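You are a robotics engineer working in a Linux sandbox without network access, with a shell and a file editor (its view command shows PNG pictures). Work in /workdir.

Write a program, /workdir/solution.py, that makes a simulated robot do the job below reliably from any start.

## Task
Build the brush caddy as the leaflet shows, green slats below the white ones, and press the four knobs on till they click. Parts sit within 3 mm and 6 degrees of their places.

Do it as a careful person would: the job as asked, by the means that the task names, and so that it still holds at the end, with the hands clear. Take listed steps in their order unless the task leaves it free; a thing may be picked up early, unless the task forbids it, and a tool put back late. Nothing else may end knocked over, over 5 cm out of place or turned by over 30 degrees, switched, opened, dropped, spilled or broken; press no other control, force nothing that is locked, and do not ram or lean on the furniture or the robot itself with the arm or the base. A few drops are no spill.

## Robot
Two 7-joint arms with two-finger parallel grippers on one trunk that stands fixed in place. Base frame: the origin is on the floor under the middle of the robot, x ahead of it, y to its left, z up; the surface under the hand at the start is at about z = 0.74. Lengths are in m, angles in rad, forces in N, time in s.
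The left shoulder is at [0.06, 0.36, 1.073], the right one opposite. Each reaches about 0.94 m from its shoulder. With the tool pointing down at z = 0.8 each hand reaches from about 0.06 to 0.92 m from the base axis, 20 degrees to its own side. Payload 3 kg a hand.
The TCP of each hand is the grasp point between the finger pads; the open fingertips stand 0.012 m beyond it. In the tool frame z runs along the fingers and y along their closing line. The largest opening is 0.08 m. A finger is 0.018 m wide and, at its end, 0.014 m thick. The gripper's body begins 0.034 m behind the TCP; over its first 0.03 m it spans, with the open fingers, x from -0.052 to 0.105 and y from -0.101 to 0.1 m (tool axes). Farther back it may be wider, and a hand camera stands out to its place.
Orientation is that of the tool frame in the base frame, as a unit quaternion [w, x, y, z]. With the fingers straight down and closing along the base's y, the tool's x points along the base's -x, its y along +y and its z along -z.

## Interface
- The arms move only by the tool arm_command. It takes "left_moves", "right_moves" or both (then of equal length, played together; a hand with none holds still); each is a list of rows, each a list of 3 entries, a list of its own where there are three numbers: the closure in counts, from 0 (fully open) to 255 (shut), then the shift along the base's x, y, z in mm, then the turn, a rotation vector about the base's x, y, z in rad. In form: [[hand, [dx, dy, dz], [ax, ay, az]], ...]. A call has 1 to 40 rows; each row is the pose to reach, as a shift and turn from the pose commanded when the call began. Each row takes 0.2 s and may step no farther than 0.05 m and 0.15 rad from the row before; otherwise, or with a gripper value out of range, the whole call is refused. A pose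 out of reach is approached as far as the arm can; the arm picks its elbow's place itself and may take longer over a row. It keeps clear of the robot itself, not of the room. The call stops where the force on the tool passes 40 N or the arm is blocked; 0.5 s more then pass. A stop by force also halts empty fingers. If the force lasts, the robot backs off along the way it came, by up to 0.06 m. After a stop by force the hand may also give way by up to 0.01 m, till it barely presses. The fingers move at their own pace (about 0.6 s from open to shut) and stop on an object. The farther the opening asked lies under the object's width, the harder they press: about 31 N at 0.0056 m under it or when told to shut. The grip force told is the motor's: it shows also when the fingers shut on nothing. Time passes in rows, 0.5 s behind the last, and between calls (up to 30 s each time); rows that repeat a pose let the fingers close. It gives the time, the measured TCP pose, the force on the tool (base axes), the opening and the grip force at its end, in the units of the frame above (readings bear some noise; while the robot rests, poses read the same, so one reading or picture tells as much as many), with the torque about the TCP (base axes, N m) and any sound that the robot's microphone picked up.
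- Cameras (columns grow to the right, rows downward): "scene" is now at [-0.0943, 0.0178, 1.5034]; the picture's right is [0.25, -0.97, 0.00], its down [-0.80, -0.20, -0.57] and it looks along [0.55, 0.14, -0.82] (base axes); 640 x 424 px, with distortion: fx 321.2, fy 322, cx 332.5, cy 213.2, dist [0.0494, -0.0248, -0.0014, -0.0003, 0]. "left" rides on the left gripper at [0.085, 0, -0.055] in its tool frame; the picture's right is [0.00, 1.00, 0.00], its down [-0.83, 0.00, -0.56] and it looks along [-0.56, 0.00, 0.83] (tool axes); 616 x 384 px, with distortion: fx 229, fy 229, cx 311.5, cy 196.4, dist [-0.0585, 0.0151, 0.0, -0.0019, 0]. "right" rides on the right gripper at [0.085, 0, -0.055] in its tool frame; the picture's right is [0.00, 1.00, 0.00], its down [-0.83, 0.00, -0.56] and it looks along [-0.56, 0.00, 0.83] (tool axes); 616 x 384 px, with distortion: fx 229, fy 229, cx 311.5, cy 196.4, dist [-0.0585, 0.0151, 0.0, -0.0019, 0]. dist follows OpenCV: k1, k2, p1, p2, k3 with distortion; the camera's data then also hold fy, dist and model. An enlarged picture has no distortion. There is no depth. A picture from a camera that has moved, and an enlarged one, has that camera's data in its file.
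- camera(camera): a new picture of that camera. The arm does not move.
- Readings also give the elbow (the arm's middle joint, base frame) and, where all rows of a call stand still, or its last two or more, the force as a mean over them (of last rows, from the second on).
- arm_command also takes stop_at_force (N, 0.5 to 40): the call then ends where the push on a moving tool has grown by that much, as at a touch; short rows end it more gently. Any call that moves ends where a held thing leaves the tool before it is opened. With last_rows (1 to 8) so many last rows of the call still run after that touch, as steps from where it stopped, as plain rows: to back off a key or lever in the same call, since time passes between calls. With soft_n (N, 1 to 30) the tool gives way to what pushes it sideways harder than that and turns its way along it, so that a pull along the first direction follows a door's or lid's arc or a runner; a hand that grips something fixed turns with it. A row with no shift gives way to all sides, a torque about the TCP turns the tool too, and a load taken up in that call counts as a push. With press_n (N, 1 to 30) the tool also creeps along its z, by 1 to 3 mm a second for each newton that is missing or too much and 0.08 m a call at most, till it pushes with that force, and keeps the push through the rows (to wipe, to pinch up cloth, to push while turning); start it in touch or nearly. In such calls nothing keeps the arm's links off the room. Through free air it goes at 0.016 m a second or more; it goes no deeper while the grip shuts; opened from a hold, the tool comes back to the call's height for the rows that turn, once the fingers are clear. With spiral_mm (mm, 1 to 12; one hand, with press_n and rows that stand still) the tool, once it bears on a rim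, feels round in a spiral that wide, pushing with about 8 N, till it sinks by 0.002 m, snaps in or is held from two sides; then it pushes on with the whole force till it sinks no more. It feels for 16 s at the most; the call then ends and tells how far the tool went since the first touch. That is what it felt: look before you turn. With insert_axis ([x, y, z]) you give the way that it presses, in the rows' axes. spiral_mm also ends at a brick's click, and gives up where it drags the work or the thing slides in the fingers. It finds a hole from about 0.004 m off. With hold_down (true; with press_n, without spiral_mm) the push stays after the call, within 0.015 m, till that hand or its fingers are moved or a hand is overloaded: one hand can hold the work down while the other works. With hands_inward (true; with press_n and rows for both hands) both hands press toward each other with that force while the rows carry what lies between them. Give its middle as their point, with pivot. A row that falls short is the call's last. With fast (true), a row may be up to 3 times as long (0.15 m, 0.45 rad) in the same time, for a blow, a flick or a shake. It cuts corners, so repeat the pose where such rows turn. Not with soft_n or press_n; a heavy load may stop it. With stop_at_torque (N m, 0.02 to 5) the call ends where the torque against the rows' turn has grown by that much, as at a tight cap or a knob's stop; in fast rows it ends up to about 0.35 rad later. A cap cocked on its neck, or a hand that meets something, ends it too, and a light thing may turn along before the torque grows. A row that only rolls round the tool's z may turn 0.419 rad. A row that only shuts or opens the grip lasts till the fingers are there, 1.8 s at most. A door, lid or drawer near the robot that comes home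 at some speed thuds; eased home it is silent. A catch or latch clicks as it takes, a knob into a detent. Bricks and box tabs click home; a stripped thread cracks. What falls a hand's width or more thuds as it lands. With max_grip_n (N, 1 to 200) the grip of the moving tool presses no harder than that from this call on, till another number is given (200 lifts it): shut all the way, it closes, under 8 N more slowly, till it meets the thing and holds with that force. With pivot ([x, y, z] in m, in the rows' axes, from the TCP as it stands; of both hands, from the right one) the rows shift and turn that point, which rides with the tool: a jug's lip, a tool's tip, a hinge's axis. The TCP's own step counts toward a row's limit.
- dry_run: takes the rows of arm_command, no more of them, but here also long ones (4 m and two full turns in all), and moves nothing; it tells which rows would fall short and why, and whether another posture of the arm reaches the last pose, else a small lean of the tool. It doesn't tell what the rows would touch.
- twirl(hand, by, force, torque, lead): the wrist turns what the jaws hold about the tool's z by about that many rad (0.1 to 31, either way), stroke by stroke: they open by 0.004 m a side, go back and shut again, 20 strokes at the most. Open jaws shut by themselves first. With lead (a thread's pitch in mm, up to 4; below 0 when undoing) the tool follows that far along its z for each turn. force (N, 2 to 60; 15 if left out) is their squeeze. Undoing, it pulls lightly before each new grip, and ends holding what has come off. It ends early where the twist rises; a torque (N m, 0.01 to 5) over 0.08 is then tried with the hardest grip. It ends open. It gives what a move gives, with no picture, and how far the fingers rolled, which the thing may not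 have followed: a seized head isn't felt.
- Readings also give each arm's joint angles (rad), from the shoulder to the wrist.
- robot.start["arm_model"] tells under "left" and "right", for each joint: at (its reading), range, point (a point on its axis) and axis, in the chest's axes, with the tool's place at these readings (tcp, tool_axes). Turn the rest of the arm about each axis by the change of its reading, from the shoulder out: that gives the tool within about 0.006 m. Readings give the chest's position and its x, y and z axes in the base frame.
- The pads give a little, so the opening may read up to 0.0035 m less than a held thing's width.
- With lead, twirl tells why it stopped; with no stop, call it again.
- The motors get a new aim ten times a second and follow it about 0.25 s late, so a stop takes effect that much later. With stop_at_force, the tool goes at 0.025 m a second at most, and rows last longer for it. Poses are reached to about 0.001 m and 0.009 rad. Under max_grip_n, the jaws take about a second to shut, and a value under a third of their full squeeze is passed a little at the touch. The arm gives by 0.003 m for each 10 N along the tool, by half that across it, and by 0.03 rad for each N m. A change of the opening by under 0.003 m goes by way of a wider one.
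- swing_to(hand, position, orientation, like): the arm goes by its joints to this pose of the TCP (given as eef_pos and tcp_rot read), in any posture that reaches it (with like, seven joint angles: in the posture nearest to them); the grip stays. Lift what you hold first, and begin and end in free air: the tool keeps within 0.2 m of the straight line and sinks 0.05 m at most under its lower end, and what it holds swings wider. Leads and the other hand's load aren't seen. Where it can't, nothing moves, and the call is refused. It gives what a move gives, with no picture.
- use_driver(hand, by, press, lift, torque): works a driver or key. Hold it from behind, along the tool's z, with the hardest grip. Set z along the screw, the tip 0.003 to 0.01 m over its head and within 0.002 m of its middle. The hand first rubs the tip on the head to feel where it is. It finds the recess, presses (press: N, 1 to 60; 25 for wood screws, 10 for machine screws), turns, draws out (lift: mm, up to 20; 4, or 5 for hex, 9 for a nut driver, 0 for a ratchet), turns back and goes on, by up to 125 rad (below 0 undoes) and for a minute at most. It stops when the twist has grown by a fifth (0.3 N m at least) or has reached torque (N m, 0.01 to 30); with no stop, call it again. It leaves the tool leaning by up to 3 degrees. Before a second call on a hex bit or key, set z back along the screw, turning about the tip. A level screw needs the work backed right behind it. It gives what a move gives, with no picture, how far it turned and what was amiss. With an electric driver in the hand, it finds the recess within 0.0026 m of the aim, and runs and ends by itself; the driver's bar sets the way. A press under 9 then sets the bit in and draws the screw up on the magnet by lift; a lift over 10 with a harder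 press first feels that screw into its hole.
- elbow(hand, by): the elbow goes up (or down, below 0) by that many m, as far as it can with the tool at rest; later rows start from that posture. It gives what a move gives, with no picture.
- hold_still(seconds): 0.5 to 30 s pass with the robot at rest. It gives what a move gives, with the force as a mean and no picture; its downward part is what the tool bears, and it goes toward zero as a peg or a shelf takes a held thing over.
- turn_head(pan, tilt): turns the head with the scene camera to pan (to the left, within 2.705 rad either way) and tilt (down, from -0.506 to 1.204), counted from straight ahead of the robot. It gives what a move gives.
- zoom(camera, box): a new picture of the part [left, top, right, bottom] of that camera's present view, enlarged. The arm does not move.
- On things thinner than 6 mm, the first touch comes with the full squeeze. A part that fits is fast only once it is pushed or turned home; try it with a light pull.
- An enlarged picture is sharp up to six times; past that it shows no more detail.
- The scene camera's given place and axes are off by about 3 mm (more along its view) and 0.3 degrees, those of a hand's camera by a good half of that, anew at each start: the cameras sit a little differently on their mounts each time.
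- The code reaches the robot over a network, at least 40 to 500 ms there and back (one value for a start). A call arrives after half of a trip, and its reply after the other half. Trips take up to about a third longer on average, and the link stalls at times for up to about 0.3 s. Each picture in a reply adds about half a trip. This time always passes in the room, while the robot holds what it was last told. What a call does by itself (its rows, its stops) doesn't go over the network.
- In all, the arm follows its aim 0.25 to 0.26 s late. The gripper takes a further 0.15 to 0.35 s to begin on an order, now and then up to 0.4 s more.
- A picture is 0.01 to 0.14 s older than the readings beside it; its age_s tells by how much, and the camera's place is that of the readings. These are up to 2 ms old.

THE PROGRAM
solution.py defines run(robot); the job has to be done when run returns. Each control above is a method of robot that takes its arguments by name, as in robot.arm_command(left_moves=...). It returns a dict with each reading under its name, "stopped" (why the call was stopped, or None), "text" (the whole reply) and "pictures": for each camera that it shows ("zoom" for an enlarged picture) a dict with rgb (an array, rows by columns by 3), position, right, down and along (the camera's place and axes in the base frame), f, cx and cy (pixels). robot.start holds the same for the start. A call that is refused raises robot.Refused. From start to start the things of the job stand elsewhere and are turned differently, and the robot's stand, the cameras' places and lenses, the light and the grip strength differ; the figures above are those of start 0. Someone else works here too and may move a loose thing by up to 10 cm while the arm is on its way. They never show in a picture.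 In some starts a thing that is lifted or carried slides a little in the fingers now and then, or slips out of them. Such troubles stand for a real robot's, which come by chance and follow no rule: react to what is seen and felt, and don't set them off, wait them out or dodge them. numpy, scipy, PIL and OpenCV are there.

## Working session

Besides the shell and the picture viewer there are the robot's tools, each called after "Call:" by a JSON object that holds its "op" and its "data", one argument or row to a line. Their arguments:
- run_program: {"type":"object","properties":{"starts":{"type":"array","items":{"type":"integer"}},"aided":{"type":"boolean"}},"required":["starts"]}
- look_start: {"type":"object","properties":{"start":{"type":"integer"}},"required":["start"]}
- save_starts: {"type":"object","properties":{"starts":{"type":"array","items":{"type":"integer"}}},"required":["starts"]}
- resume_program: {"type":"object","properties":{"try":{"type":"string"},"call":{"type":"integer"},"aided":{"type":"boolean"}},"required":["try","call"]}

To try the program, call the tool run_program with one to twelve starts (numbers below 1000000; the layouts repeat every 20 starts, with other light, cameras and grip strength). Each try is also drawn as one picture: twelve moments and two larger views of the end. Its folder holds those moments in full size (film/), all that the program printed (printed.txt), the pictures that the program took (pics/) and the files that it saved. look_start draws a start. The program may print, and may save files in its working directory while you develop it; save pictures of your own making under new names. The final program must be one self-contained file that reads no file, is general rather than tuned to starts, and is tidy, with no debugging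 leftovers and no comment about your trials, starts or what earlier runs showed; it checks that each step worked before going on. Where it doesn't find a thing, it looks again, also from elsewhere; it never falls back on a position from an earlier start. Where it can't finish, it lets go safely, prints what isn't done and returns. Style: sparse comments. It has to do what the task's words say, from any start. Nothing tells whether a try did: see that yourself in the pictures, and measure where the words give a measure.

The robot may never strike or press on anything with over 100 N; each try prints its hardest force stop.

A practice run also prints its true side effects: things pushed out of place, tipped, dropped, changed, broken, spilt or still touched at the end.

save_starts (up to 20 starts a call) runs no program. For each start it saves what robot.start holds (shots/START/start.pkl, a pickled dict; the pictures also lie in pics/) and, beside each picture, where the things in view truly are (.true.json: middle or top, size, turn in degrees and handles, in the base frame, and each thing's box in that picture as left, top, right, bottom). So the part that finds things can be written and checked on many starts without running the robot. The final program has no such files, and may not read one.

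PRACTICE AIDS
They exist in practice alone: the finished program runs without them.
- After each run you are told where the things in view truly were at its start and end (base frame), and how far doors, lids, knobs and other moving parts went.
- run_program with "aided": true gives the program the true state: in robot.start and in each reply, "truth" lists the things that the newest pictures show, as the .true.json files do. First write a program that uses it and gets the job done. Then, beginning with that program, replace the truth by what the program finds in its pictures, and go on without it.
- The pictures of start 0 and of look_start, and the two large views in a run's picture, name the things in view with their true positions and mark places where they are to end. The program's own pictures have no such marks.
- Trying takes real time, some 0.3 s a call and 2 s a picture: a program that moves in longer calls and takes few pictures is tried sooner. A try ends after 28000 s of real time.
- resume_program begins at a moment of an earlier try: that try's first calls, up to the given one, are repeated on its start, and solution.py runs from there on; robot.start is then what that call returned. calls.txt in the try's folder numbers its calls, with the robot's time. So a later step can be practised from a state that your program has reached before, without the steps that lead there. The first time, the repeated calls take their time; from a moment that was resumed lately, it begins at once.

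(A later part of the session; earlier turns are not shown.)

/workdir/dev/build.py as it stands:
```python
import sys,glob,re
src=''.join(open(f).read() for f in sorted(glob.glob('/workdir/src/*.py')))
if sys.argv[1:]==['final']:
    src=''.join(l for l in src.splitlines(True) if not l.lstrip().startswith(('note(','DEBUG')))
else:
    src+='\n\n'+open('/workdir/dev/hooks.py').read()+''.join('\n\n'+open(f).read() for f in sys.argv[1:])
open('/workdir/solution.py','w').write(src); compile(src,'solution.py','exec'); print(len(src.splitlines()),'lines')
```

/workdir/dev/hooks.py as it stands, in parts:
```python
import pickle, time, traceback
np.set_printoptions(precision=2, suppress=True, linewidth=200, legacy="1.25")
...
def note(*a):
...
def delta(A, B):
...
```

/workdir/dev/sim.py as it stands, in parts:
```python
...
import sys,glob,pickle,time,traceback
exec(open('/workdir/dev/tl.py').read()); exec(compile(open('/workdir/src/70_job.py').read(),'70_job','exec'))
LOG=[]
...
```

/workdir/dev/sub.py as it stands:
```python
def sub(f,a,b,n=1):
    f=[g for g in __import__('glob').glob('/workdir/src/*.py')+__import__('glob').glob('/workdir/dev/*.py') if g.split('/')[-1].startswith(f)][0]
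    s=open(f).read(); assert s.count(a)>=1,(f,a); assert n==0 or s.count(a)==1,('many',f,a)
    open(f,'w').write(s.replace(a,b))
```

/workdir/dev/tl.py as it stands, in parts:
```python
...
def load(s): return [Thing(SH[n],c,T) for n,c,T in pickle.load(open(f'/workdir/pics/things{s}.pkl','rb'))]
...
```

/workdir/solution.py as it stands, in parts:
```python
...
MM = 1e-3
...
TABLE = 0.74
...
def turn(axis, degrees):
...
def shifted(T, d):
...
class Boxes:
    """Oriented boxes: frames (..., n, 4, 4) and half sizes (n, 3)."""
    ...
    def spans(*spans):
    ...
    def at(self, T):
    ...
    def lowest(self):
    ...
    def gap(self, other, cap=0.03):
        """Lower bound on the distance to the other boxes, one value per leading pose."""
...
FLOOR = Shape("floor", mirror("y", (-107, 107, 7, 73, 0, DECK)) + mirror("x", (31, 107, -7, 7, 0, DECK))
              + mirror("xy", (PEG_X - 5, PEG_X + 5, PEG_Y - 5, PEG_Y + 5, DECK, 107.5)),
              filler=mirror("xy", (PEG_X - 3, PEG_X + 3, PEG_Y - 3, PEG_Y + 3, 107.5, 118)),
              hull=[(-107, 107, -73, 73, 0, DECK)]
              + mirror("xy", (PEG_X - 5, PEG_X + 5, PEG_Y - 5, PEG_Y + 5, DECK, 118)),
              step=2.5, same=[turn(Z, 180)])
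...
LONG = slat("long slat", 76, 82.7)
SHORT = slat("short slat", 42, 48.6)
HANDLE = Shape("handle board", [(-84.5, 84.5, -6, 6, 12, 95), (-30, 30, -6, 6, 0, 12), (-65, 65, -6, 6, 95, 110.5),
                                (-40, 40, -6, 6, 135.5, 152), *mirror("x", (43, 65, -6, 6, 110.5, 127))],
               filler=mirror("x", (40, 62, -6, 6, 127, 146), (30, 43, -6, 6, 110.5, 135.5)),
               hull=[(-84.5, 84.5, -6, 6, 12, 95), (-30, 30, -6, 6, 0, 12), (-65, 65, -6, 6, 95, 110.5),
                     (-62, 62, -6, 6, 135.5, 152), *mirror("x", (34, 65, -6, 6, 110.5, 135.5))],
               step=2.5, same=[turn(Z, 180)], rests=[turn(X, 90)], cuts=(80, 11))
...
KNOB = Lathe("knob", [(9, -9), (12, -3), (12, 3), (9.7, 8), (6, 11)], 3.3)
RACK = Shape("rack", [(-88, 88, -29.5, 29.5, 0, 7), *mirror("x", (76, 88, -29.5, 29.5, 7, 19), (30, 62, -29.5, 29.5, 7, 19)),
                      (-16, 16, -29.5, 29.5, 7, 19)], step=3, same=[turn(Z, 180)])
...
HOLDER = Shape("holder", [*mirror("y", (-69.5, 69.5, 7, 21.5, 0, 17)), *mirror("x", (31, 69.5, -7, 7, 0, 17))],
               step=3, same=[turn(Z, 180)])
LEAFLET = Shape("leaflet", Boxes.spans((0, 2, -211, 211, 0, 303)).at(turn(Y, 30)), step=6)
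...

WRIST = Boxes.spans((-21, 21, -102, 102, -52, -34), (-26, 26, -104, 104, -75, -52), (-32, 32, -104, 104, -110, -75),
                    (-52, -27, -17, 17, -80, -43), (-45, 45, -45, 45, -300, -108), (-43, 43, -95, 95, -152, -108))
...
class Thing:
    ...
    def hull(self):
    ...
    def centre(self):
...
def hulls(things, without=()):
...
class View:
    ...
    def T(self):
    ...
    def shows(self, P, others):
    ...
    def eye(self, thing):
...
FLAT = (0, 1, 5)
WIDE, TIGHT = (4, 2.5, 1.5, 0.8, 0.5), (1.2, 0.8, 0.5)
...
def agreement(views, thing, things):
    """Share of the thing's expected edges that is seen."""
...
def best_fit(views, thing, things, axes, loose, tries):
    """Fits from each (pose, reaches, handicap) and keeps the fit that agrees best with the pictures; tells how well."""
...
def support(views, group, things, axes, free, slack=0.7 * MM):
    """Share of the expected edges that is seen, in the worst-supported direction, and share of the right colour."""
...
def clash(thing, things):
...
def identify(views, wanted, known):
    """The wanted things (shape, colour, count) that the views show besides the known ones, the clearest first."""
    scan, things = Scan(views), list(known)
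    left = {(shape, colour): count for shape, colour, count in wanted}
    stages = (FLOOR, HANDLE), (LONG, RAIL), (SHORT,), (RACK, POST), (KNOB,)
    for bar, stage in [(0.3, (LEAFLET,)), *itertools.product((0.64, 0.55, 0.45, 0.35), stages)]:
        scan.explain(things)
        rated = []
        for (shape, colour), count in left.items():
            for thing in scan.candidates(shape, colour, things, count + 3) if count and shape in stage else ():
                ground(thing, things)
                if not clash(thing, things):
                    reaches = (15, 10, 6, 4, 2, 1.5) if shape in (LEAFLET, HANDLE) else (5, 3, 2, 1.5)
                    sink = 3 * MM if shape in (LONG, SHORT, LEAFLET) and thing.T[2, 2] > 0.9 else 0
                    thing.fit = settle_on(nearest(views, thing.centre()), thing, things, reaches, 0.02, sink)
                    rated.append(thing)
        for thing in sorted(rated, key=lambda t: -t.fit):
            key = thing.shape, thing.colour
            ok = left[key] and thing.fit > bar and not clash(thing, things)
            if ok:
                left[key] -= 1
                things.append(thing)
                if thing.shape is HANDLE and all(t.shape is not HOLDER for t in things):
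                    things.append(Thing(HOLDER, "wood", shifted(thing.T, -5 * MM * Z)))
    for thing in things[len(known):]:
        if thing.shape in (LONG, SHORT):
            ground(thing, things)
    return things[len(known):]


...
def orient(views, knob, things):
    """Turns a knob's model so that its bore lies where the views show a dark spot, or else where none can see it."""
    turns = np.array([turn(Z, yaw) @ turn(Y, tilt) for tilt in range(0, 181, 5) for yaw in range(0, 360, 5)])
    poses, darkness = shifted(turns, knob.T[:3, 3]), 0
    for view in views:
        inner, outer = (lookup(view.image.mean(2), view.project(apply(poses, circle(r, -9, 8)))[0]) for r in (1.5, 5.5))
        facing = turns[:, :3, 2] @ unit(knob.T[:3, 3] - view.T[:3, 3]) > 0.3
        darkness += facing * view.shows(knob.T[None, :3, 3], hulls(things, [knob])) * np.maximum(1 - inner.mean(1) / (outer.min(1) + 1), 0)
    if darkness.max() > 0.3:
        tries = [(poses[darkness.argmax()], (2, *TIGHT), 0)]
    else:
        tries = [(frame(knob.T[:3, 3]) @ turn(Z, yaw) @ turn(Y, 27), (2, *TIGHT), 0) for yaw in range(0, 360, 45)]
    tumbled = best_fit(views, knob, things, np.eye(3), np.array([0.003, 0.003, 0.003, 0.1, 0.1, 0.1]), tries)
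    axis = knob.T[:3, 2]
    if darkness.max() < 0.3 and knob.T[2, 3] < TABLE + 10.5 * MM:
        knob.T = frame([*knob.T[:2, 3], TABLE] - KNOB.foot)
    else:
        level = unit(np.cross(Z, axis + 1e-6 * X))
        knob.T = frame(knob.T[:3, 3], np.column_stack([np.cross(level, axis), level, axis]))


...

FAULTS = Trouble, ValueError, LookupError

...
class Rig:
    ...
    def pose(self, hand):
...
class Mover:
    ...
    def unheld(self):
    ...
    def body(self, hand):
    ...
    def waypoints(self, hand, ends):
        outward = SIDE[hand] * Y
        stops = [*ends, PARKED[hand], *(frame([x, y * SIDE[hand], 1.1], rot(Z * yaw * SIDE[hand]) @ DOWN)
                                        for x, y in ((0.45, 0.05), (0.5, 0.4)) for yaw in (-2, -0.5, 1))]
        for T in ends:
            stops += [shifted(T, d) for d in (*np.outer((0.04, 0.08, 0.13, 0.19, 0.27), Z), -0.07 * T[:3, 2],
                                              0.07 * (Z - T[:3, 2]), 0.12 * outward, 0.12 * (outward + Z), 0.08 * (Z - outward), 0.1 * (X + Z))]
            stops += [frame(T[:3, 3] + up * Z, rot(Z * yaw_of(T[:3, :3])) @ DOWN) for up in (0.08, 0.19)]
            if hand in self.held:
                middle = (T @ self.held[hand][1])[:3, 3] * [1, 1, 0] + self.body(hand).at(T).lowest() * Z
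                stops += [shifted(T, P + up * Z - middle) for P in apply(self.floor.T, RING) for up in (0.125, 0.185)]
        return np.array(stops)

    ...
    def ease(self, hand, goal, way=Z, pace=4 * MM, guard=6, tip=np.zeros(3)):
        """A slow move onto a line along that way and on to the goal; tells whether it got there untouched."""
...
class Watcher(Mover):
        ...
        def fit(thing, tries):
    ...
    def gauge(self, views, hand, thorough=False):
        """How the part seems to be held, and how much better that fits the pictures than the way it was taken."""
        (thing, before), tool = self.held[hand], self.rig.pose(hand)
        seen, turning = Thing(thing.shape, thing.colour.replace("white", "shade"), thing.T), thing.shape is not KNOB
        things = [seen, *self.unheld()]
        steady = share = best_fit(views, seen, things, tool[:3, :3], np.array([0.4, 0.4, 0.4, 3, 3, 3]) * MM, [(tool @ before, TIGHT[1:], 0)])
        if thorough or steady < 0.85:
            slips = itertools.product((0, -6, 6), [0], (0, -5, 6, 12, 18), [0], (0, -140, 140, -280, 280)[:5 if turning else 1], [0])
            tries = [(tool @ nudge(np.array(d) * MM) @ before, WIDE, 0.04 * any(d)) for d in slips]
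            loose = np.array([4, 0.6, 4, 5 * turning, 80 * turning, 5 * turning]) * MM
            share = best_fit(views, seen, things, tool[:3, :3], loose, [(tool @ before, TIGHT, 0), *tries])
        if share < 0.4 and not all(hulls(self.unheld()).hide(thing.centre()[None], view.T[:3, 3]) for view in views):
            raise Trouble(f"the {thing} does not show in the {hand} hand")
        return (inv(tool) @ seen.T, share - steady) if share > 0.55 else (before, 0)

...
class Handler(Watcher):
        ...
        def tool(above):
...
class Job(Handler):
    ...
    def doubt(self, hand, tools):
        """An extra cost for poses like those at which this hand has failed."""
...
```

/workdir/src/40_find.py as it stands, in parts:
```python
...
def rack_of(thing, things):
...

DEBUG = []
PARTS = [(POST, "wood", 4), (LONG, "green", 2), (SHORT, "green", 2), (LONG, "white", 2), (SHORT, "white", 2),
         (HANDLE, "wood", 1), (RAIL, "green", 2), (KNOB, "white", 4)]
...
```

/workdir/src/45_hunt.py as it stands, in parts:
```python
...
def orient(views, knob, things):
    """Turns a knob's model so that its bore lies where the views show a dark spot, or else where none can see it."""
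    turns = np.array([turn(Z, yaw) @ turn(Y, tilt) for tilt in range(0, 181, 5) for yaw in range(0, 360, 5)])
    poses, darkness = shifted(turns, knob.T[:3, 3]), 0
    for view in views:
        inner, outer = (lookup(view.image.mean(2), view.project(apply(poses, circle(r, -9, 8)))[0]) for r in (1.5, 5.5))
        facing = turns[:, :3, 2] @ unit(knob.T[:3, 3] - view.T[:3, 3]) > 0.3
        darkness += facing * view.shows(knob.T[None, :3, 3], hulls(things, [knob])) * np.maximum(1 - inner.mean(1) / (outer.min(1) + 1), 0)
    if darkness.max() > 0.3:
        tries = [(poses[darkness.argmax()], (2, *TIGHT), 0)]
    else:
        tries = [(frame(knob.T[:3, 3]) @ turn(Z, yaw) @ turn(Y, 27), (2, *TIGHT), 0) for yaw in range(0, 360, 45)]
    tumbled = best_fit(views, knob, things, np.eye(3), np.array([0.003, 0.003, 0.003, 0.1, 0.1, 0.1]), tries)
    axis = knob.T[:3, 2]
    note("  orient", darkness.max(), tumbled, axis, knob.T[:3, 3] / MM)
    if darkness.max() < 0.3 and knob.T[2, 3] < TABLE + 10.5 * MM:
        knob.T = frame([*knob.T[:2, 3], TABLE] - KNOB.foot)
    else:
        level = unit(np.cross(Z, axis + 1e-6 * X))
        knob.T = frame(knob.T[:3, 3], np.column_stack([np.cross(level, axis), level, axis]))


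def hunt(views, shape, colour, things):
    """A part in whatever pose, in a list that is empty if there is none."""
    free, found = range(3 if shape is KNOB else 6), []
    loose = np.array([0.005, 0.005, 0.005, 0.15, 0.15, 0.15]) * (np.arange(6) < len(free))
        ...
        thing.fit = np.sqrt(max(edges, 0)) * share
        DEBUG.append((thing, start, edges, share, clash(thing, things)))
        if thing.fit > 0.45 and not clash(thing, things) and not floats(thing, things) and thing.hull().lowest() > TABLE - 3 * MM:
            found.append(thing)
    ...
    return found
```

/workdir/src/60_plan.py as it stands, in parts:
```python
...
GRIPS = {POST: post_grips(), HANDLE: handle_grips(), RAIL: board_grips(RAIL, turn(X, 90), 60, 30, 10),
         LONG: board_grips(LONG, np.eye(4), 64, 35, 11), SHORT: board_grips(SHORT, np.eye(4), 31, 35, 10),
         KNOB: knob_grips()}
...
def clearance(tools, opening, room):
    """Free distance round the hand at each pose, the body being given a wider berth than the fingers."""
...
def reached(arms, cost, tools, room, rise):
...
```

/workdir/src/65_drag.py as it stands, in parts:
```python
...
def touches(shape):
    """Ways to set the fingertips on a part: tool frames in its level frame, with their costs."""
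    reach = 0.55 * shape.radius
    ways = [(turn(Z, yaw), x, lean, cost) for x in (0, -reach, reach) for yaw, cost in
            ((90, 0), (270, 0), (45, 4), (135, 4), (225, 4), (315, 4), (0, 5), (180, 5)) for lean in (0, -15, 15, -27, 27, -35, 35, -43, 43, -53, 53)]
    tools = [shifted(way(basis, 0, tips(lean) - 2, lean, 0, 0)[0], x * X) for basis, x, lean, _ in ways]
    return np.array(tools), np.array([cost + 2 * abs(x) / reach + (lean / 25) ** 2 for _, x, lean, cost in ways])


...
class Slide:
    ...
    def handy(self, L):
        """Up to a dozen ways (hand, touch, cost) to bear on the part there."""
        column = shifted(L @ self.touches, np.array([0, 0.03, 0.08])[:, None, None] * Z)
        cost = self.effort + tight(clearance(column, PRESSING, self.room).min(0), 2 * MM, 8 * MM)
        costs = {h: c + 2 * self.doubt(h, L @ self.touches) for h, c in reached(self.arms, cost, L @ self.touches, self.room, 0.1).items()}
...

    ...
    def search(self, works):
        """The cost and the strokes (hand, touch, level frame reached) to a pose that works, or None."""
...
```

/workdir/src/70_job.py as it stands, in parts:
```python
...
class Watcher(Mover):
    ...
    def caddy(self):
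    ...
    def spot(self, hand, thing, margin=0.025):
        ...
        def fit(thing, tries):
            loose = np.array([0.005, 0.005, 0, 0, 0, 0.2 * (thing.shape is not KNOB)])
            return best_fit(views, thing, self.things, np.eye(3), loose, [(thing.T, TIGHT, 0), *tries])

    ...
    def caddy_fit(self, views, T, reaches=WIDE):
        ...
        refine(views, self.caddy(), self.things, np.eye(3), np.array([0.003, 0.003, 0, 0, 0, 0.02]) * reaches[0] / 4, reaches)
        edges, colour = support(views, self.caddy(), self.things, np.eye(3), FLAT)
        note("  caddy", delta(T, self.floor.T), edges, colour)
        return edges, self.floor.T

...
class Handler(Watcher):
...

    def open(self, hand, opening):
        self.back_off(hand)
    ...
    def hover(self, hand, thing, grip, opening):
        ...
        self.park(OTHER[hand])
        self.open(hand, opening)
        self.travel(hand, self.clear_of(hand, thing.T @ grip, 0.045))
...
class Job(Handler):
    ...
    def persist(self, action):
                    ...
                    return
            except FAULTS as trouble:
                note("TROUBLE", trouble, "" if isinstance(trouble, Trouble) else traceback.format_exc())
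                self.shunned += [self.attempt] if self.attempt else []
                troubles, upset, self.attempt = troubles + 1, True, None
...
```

```bash
cd /workdir; export OMP_NUM_THREADS=1; python3 - <<'E'
exec(open('/workdir/dev/sub.py').read())
sub('45','    tumbled = best_fit(','    best_fit(')
sub('45','darkness.max(), tumbled, axis','darkness.max(), agreement(views, knob, things), axis')
sub('45','        DEBUG.append((thing, start, edges, share, clash(thing, things)))\n','')
sub('40','''            ok = left[key] and thing.fit > bar and not clash(thing, things)
            DEBUG.append((thing, ok, clash(thing, things)))
            if ok:
''','''            if left[key] and thing.fit > bar and not clash(thing, things):
''')
sub('40','DEBUG = []\n','')
sub('70','''        edges, colour = support(views, self.caddy(), self.things, np.eye(3), FLAT)
        note("  caddy", delta(T, self.floor.T), edges, colour)
''','''        edges = support(views, self.caddy(), self.things, np.eye(3), FLAT)[0]
        note("  caddy", delta(T, self.floor.T), edges)
''')
sub('70','''            except FAULTS as trouble:
                note("TROUBLE", trouble, "" if isinstance(trouble, Trouble) else traceback.format_exc())
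''','''            except FAULTS:
                note("TROUBLE", sys.exc_info()[1], "" if isinstance(sys.exc_info()[1], Trouble) else traceback.format_exc())
''')
sub('50','FAULTS = Trouble, ValueError, LookupError','FAULTS = Trouble, ValueError, LookupError, cv2.error')
s=open('src/70_job.py').read().replace('self.open(','self.open_to(').replace('def open(self','def open_to(self'); open('src/70_job.py','w').write(s)
s=open('dev/hooks.py').read().replace('import pickle, time, traceback','import pickle, sys, time, traceback'); open('dev/hooks.py','w').write(s)
E
python3 dev/build.py final; awk 'length>138{print FNR": "$0}' solution.py; grep -n "^# ---" solution.py; grep -n "^PARTS\|^SETTING\|^BASES" solution.py
```

```text
2380 lines
700:     nested = [t for t in things if {t.shape, thing.shape} in ({RACK, LONG}, {RACK, SHORT}, {HOLDER, HANDLE}, {FLOOR, HANDLE}, {FLOOR, KNOB})]
862:         darkness += facing * view.shows(knob.T[None, :3, 3], hulls(things, [knob])) * np.maximum(1 - inner.mean(1) / (outer.min(1) + 1), 0)
1414:             ((90, 0), (270, 0), (45, 4), (135, 4), (225, 4), (315, 4), (0, 5), (180, 5)) for lean in (0, -15, 15, -27, 27, -35, 35, -43, 43, -53, 53)]
1458:         costs = {h: c + 2 * self.doubt(h, L @ self.touches) for h, c in reached(self.arms, cost, L @ self.touches, self.room, 0.1).items()}
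1480:             yield cost + 4 + more / 2 + far / 0.025 + angle * 3, path[i, j], legs + [(hand, self.touches[k], path[i, j])], last or j % 6 == 5
1485:         gaps = clearance(shifted(places[:, None] @ self.grips, np.array([0, 0.04])[:, None, None, None] * Z), self.opening, self.later).min(0)
1500:                     reach = [strain(self.arms[hand], shifted(goal @ touch, np.outer((0, 0.1), Z)), self.room) for hand, touch, goal in legs]
1585:                                               0.07 * (Z - T[:3, 2]), 0.12 * outward, 0.12 * (outward + Z), 0.08 * (Z - outward), 0.1 * (X + Z))]
1847:             share = fit(thing, [(shifted(start, (x, y, 0)), WIDE, 0.08) for x, y in itertools.product(np.arange(-16, 17, 8) * MM, repeat=2)])
1901:         steady = share = best_fit(views, seen, things, tool[:3, :3], np.array([0.4, 0.4, 0.4, 3, 3, 3]) * MM, [(tool @ before, TIGHT[1:], 0)])
2057:         self.ease(hand, shifted(self.rig.pose(hand), (TABLE - self.body(hand).at(self.rig.pose(hand)).lowest()) * Z), pace=2 * MM, guard=3)
25:# ---------------------------------------------------------------- geometry
161:# ---------------------------------------------------------------- models (sizes in mm)
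345:# ---------------------------------------------------------------- pictures
465:# ---------------------------------------------------------------- fitting models to pictures
594:# ---------------------------------------------------------------- finding things
741:# ---------------------------------------------------------------- finding a part that lies anyhow
897:# ---------------------------------------------------------------- arms
1110:# ---------------------------------------------------------------- grips and plans
1388:# ---------------------------------------------------------------- sliding a part out of a tight spot
1507:# ---------------------------------------------------------------- moving about
1702:# ---------------------------------------------------------------- keeping track of things
1918:# ---------------------------------------------------------------- handling parts
2180:# ---------------------------------------------------------------- the job
735:PARTS = [(POST, "wood", 4), (LONG, "green", 2), (SHORT, "green", 2), (LONG, "white", 2), (SHORT, "white", 2),
737:SETTING = [(LEAFLET, "card", 1), (FLOOR, "wood", 1), (RACK, "wood", 2)]
738:BASES = Boxes.spans(*mirror("y", (-100, 135, 260, 460, 700, 900), (-50, 135, 240, 480, 900, 1150)))
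```

```bash
cd /workdir; export OMP_NUM_THREADS=1; python3 - <<'E'
exec(open('/workdir/dev/sub.py').read())
s=open('src/40_find.py').read(); i=s.index('PARTS = ['); tail=s[i:]; open('src/40_find.py','w').write(s[:i].rstrip('\n')+'\n')
parts,bases=tail[:tail.index('BASES')],tail[tail.index('BASES'):]
sub('20','WRIST = Boxes.spans(',parts+'\n'+bases+'WRIST = Boxes.spans(')
sub('40','''    nested = [t for t in things if {t.shape, thing.shape} in ({RACK, LONG}, {RACK, SHORT}, {HOLDER, HANDLE}, {FLOOR, HANDLE}, {FLOOR, KNOB})]
''','''    nesting = {RACK, LONG}, {RACK, SHORT}, {HOLDER, HANDLE}, {FLOOR, HANDLE}, {FLOOR, KNOB}
    nested = [t for t in things if {t.shape, thing.shape} in nesting]
''')
sub('45','''        darkness += facing * view.shows(knob.T[None, :3, 3], hulls(things, [knob])) * np.maximum(1 - inner.mean(1) / (outer.min(1) + 1), 0)
''','''        shown = facing & view.shows(knob.T[None, :3, 3], hulls(things, [knob]))
        darkness += shown * np.maximum(1 - inner.mean(1) / (outer.min(1) + 1), 0)
''')
sub('65','''    ways = [(turn(Z, yaw), x, lean, cost) for x in (0, -reach, reach) for yaw, cost in
            ((90, 0), (270, 0), (45, 4), (135, 4), (225, 4), (315, 4), (0, 5), (180, 5)) for lean in (0, -15, 15, -27, 27, -35, 35, -43, 43, -53, 53)]
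''','''    ways = [(turn(Z, yaw), x, lean, cost) for x in (0, -reach, reach)
            for yaw, cost in ((90, 0), (270, 0), (45, 4), (135, 4), (225, 4), (315, 4), (0, 5), (180, 5))
            for lean in (0, -15, 15, -27, 27, -35, 35, -43, 43, -53, 53)]
''')
sub('65','''        column = shifted(L @ self.touches, np.array([0, 0.03, 0.08])[:, None, None] * Z)
''','''        tools = L @ self.touches
        column = shifted(tools, np.array([0, 0.03, 0.08])[:, None, None] * Z)
''')
sub('65','''self.doubt(h, L @ self.touches) for h, c in reached(self.arms, cost, L @ self.touches, self.room''','''self.doubt(h, tools) for h, c in reached(self.arms, cost, tools, self.room''')
sub('65','''            yield cost + 4 + more / 2 + far / 0.025 + angle * 3, path[i, j], legs + [(hand, self.touches[k], path[i, j])], last or j % 6 == 5
''','''            total = cost + 4 + more / 2 + far / 0.025 + angle * 3
            yield total, path[i, j], legs + [(hand, self.touches[k], path[i, j])], last or j % 6 == 5
''')
sub('65','''        gaps = clearance(shifted(places[:, None] @ self.grips, np.array([0, 0.04])[:, None, None, None] * Z), self.opening, self.later).min(0)
''','''        tools = shifted(places[:, None] @ self.grips, np.array([0, 0.04])[:, None, None, None] * Z)
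        gaps = clearance(tools, self.opening, self.later).min(0)
''')
sub('65','''np.outer((0, 0.1), Z)), self.room) for hand, touch, goal in legs]''','''np.outer((0, 0.1), Z)), self.room)
                             for hand, touch, goal in legs]''')
sub('70','''            stops += [shifted(T, d) for d in (*np.outer((0.04, 0.08, 0.13, 0.19, 0.27), Z), -0.07 * T[:3, 2],
                                              0.07 * (Z - T[:3, 2]), 0.12 * outward, 0.12 * (outward + Z), 0.08 * (Z - outward), 0.1 * (X + Z))]
''','''            stops += [shifted(T, d) for d in (*np.outer((0.04, 0.08, 0.13, 0.19, 0.27), Z), -0.07 * T[:3, 2], 0.07 * (Z - T[:3, 2]),
                                              0.12 * outward, 0.12 * (outward + Z), 0.08 * (Z - outward), 0.1 * (X + Z))]
''')
sub('70','''            share = fit(thing, [(shifted(start, (x, y, 0)), WIDE, 0.08) for x, y in itertools.product(np.arange(-16, 17, 8) * MM, repeat=2)])
''','''            nearby = itertools.product(np.arange(-16, 17, 8) * MM, repeat=2)
            share = fit(thing, [(shifted(start, (x, y, 0)), WIDE, 0.08) for x, y in nearby])
''')
sub('70','''        things = [seen, *self.unheld()]
        steady = share = best_fit(views, seen, things, tool[:3, :3], np.array([0.4, 0.4, 0.4, 3, 3, 3]) * MM, [(tool @ before, TIGHT[1:], 0)])
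''','''        things, firm = [seen, *self.unheld()], np.array([0.4, 0.4, 0.4, 3, 3, 3]) * MM
        steady = share = best_fit(views, seen, things, tool[:3, :3], firm, [(tool @ before, TIGHT[1:], 0)])
''')
sub('70','''        self.ease(hand, shifted(self.rig.pose(hand), (TABLE - self.body(hand).at(self.rig.pose(hand)).lowest()) * Z), pace=2 * MM, guard=3)
''','''        here = self.rig.pose(hand)
        self.ease(hand, shifted(here, (TABLE - self.body(hand).at(here).lowest()) * Z), pace=2 * MM, guard=3)
''')
s=open('src/65_drag.py').read(); i=s.index('# ------'); head=s[:i]; open('src/65_drag.py','w').write('\n\n'+s[i:])
t=open('src/60_plan.py').read(); open('src/60_plan.py','w').write(t.rstrip('\n')+'\n'+head.rstrip('\n')+'\n')
E
python3 dev/build.py final; python3 dev/lint.py; python3 - <<'E'
import re
s=open('/workdir/solution.py').read()
print('3+ blank',len(re.findall(r'\n\n\n\n',s)), 'def without 2 blanks',[m[1] for m in re.finditer(r'[^\n]\n\n?(?:def|class) (\w+)',s)])
E
python3 dev/sim.py 40 47 | cut -c1-150; python3 - <<'E'
exec(open('/workdir/dev/tl.py').read())
import collections
G=collections.defaultdict(list)
for s in range(40,60):
    th=load(s); fl=next(t for t in th if t.shape is FLOOR); lf=next(t for t in th if t.shape is LEAFLET)
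    for t in th:
        if t.shape in GRIPS and not rack_of(t,th) and t.shape is not HANDLE:
            G[t.shape.name].append((t.hull().gap(hulls(th,[t]),0.2),*t.centre()[:2],*(t.centre()-fl.centre())[:2]))
    G['floor'].append((0,*fl.centre()[:2],*(lf.T[:2,3]-fl.centre()[:2])))
for k,v in G.items():
    v=np.array(v); print(k,len(v),'gap',np.percentile(v[:,0],[0,10,50])*1000,'lo',v[:,1:].min(0),'hi',v[:,1:].max(0))
E
```

```text
2388 lines
undefined []
unused def run
long lines 0 comments 18
[]
3+ blank 1 def without 2 blanks ['rot', 'mirror', 'lookup', 'Trouble', 'Job']
40 DONE t=1231 cpu=60 routes 111 max 0.3s legs 1.6 none 0 trouble 0 meet 7 drag 3 down 0 oor 0
47 DONE t=1139 cpu=54 routes 103 max 0.3s legs 1.5 none 0 trouble 0 meet 5 drag 0 down 1 oor 0
top rail 40 gap [ 5.17 13.77 22.24] lo [ 0.25 -0.2  -0.31 -0.32] hi [0.67 0.38 0.15 0.24]
long slat 33 gap [ 2.97  8.61 23.34] lo [ 0.22  0.09 -0.27  0.04] hi [0.8  0.54 0.22 0.37]
short slat 72 gap [ 2.36 13.24 28.64] lo [ 0.24 -0.45 -0.32 -0.54] hi [0.76 0.19 0.2  0.09]
post 80 gap [13.16 23.25 33.91] lo [ 0.23 -0.55 -0.3  -0.54] hi [0.89 0.06 0.25 0.02]
knob 80 gap [19.53 25.35 36.45] lo [ 0.23 -0.58 -0.28 -0.56] hi [0.84 0.19 0.25 0.09]
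floor 20 gap [0. 0. 0.] lo [ 0.42 -0.07  0.15 -0.16] hi [0.67 0.17 0.29 0.08]
```

```bash
cd /workdir; export OMP_NUM_THREADS=1; python3 - <<'E'
import re
s=open('/workdir/solution.py').read(); m=re.search(r'\n\n\n\n',s); print(repr(s[m.start()-60:m.end()+60]))
t=open('src/65_drag.py').read(); print(repr(t[:10]))
t=open('src/60_plan.py').read(); t=re.sub(r'\n{4,}','\n\n\n',t); open('src/60_plan.py','w').write(t)
E
rm -rf /tmp/src_v7; cp -r src /tmp/src_v7; python3 dev/build.py
```

```text
'(-1, 6)):\n            mounts[name] = mounts[name] @ nudge(d)\n\n\n\n# ----------------------------------------------------------'
'\n\n# ------'
2470 lines
```

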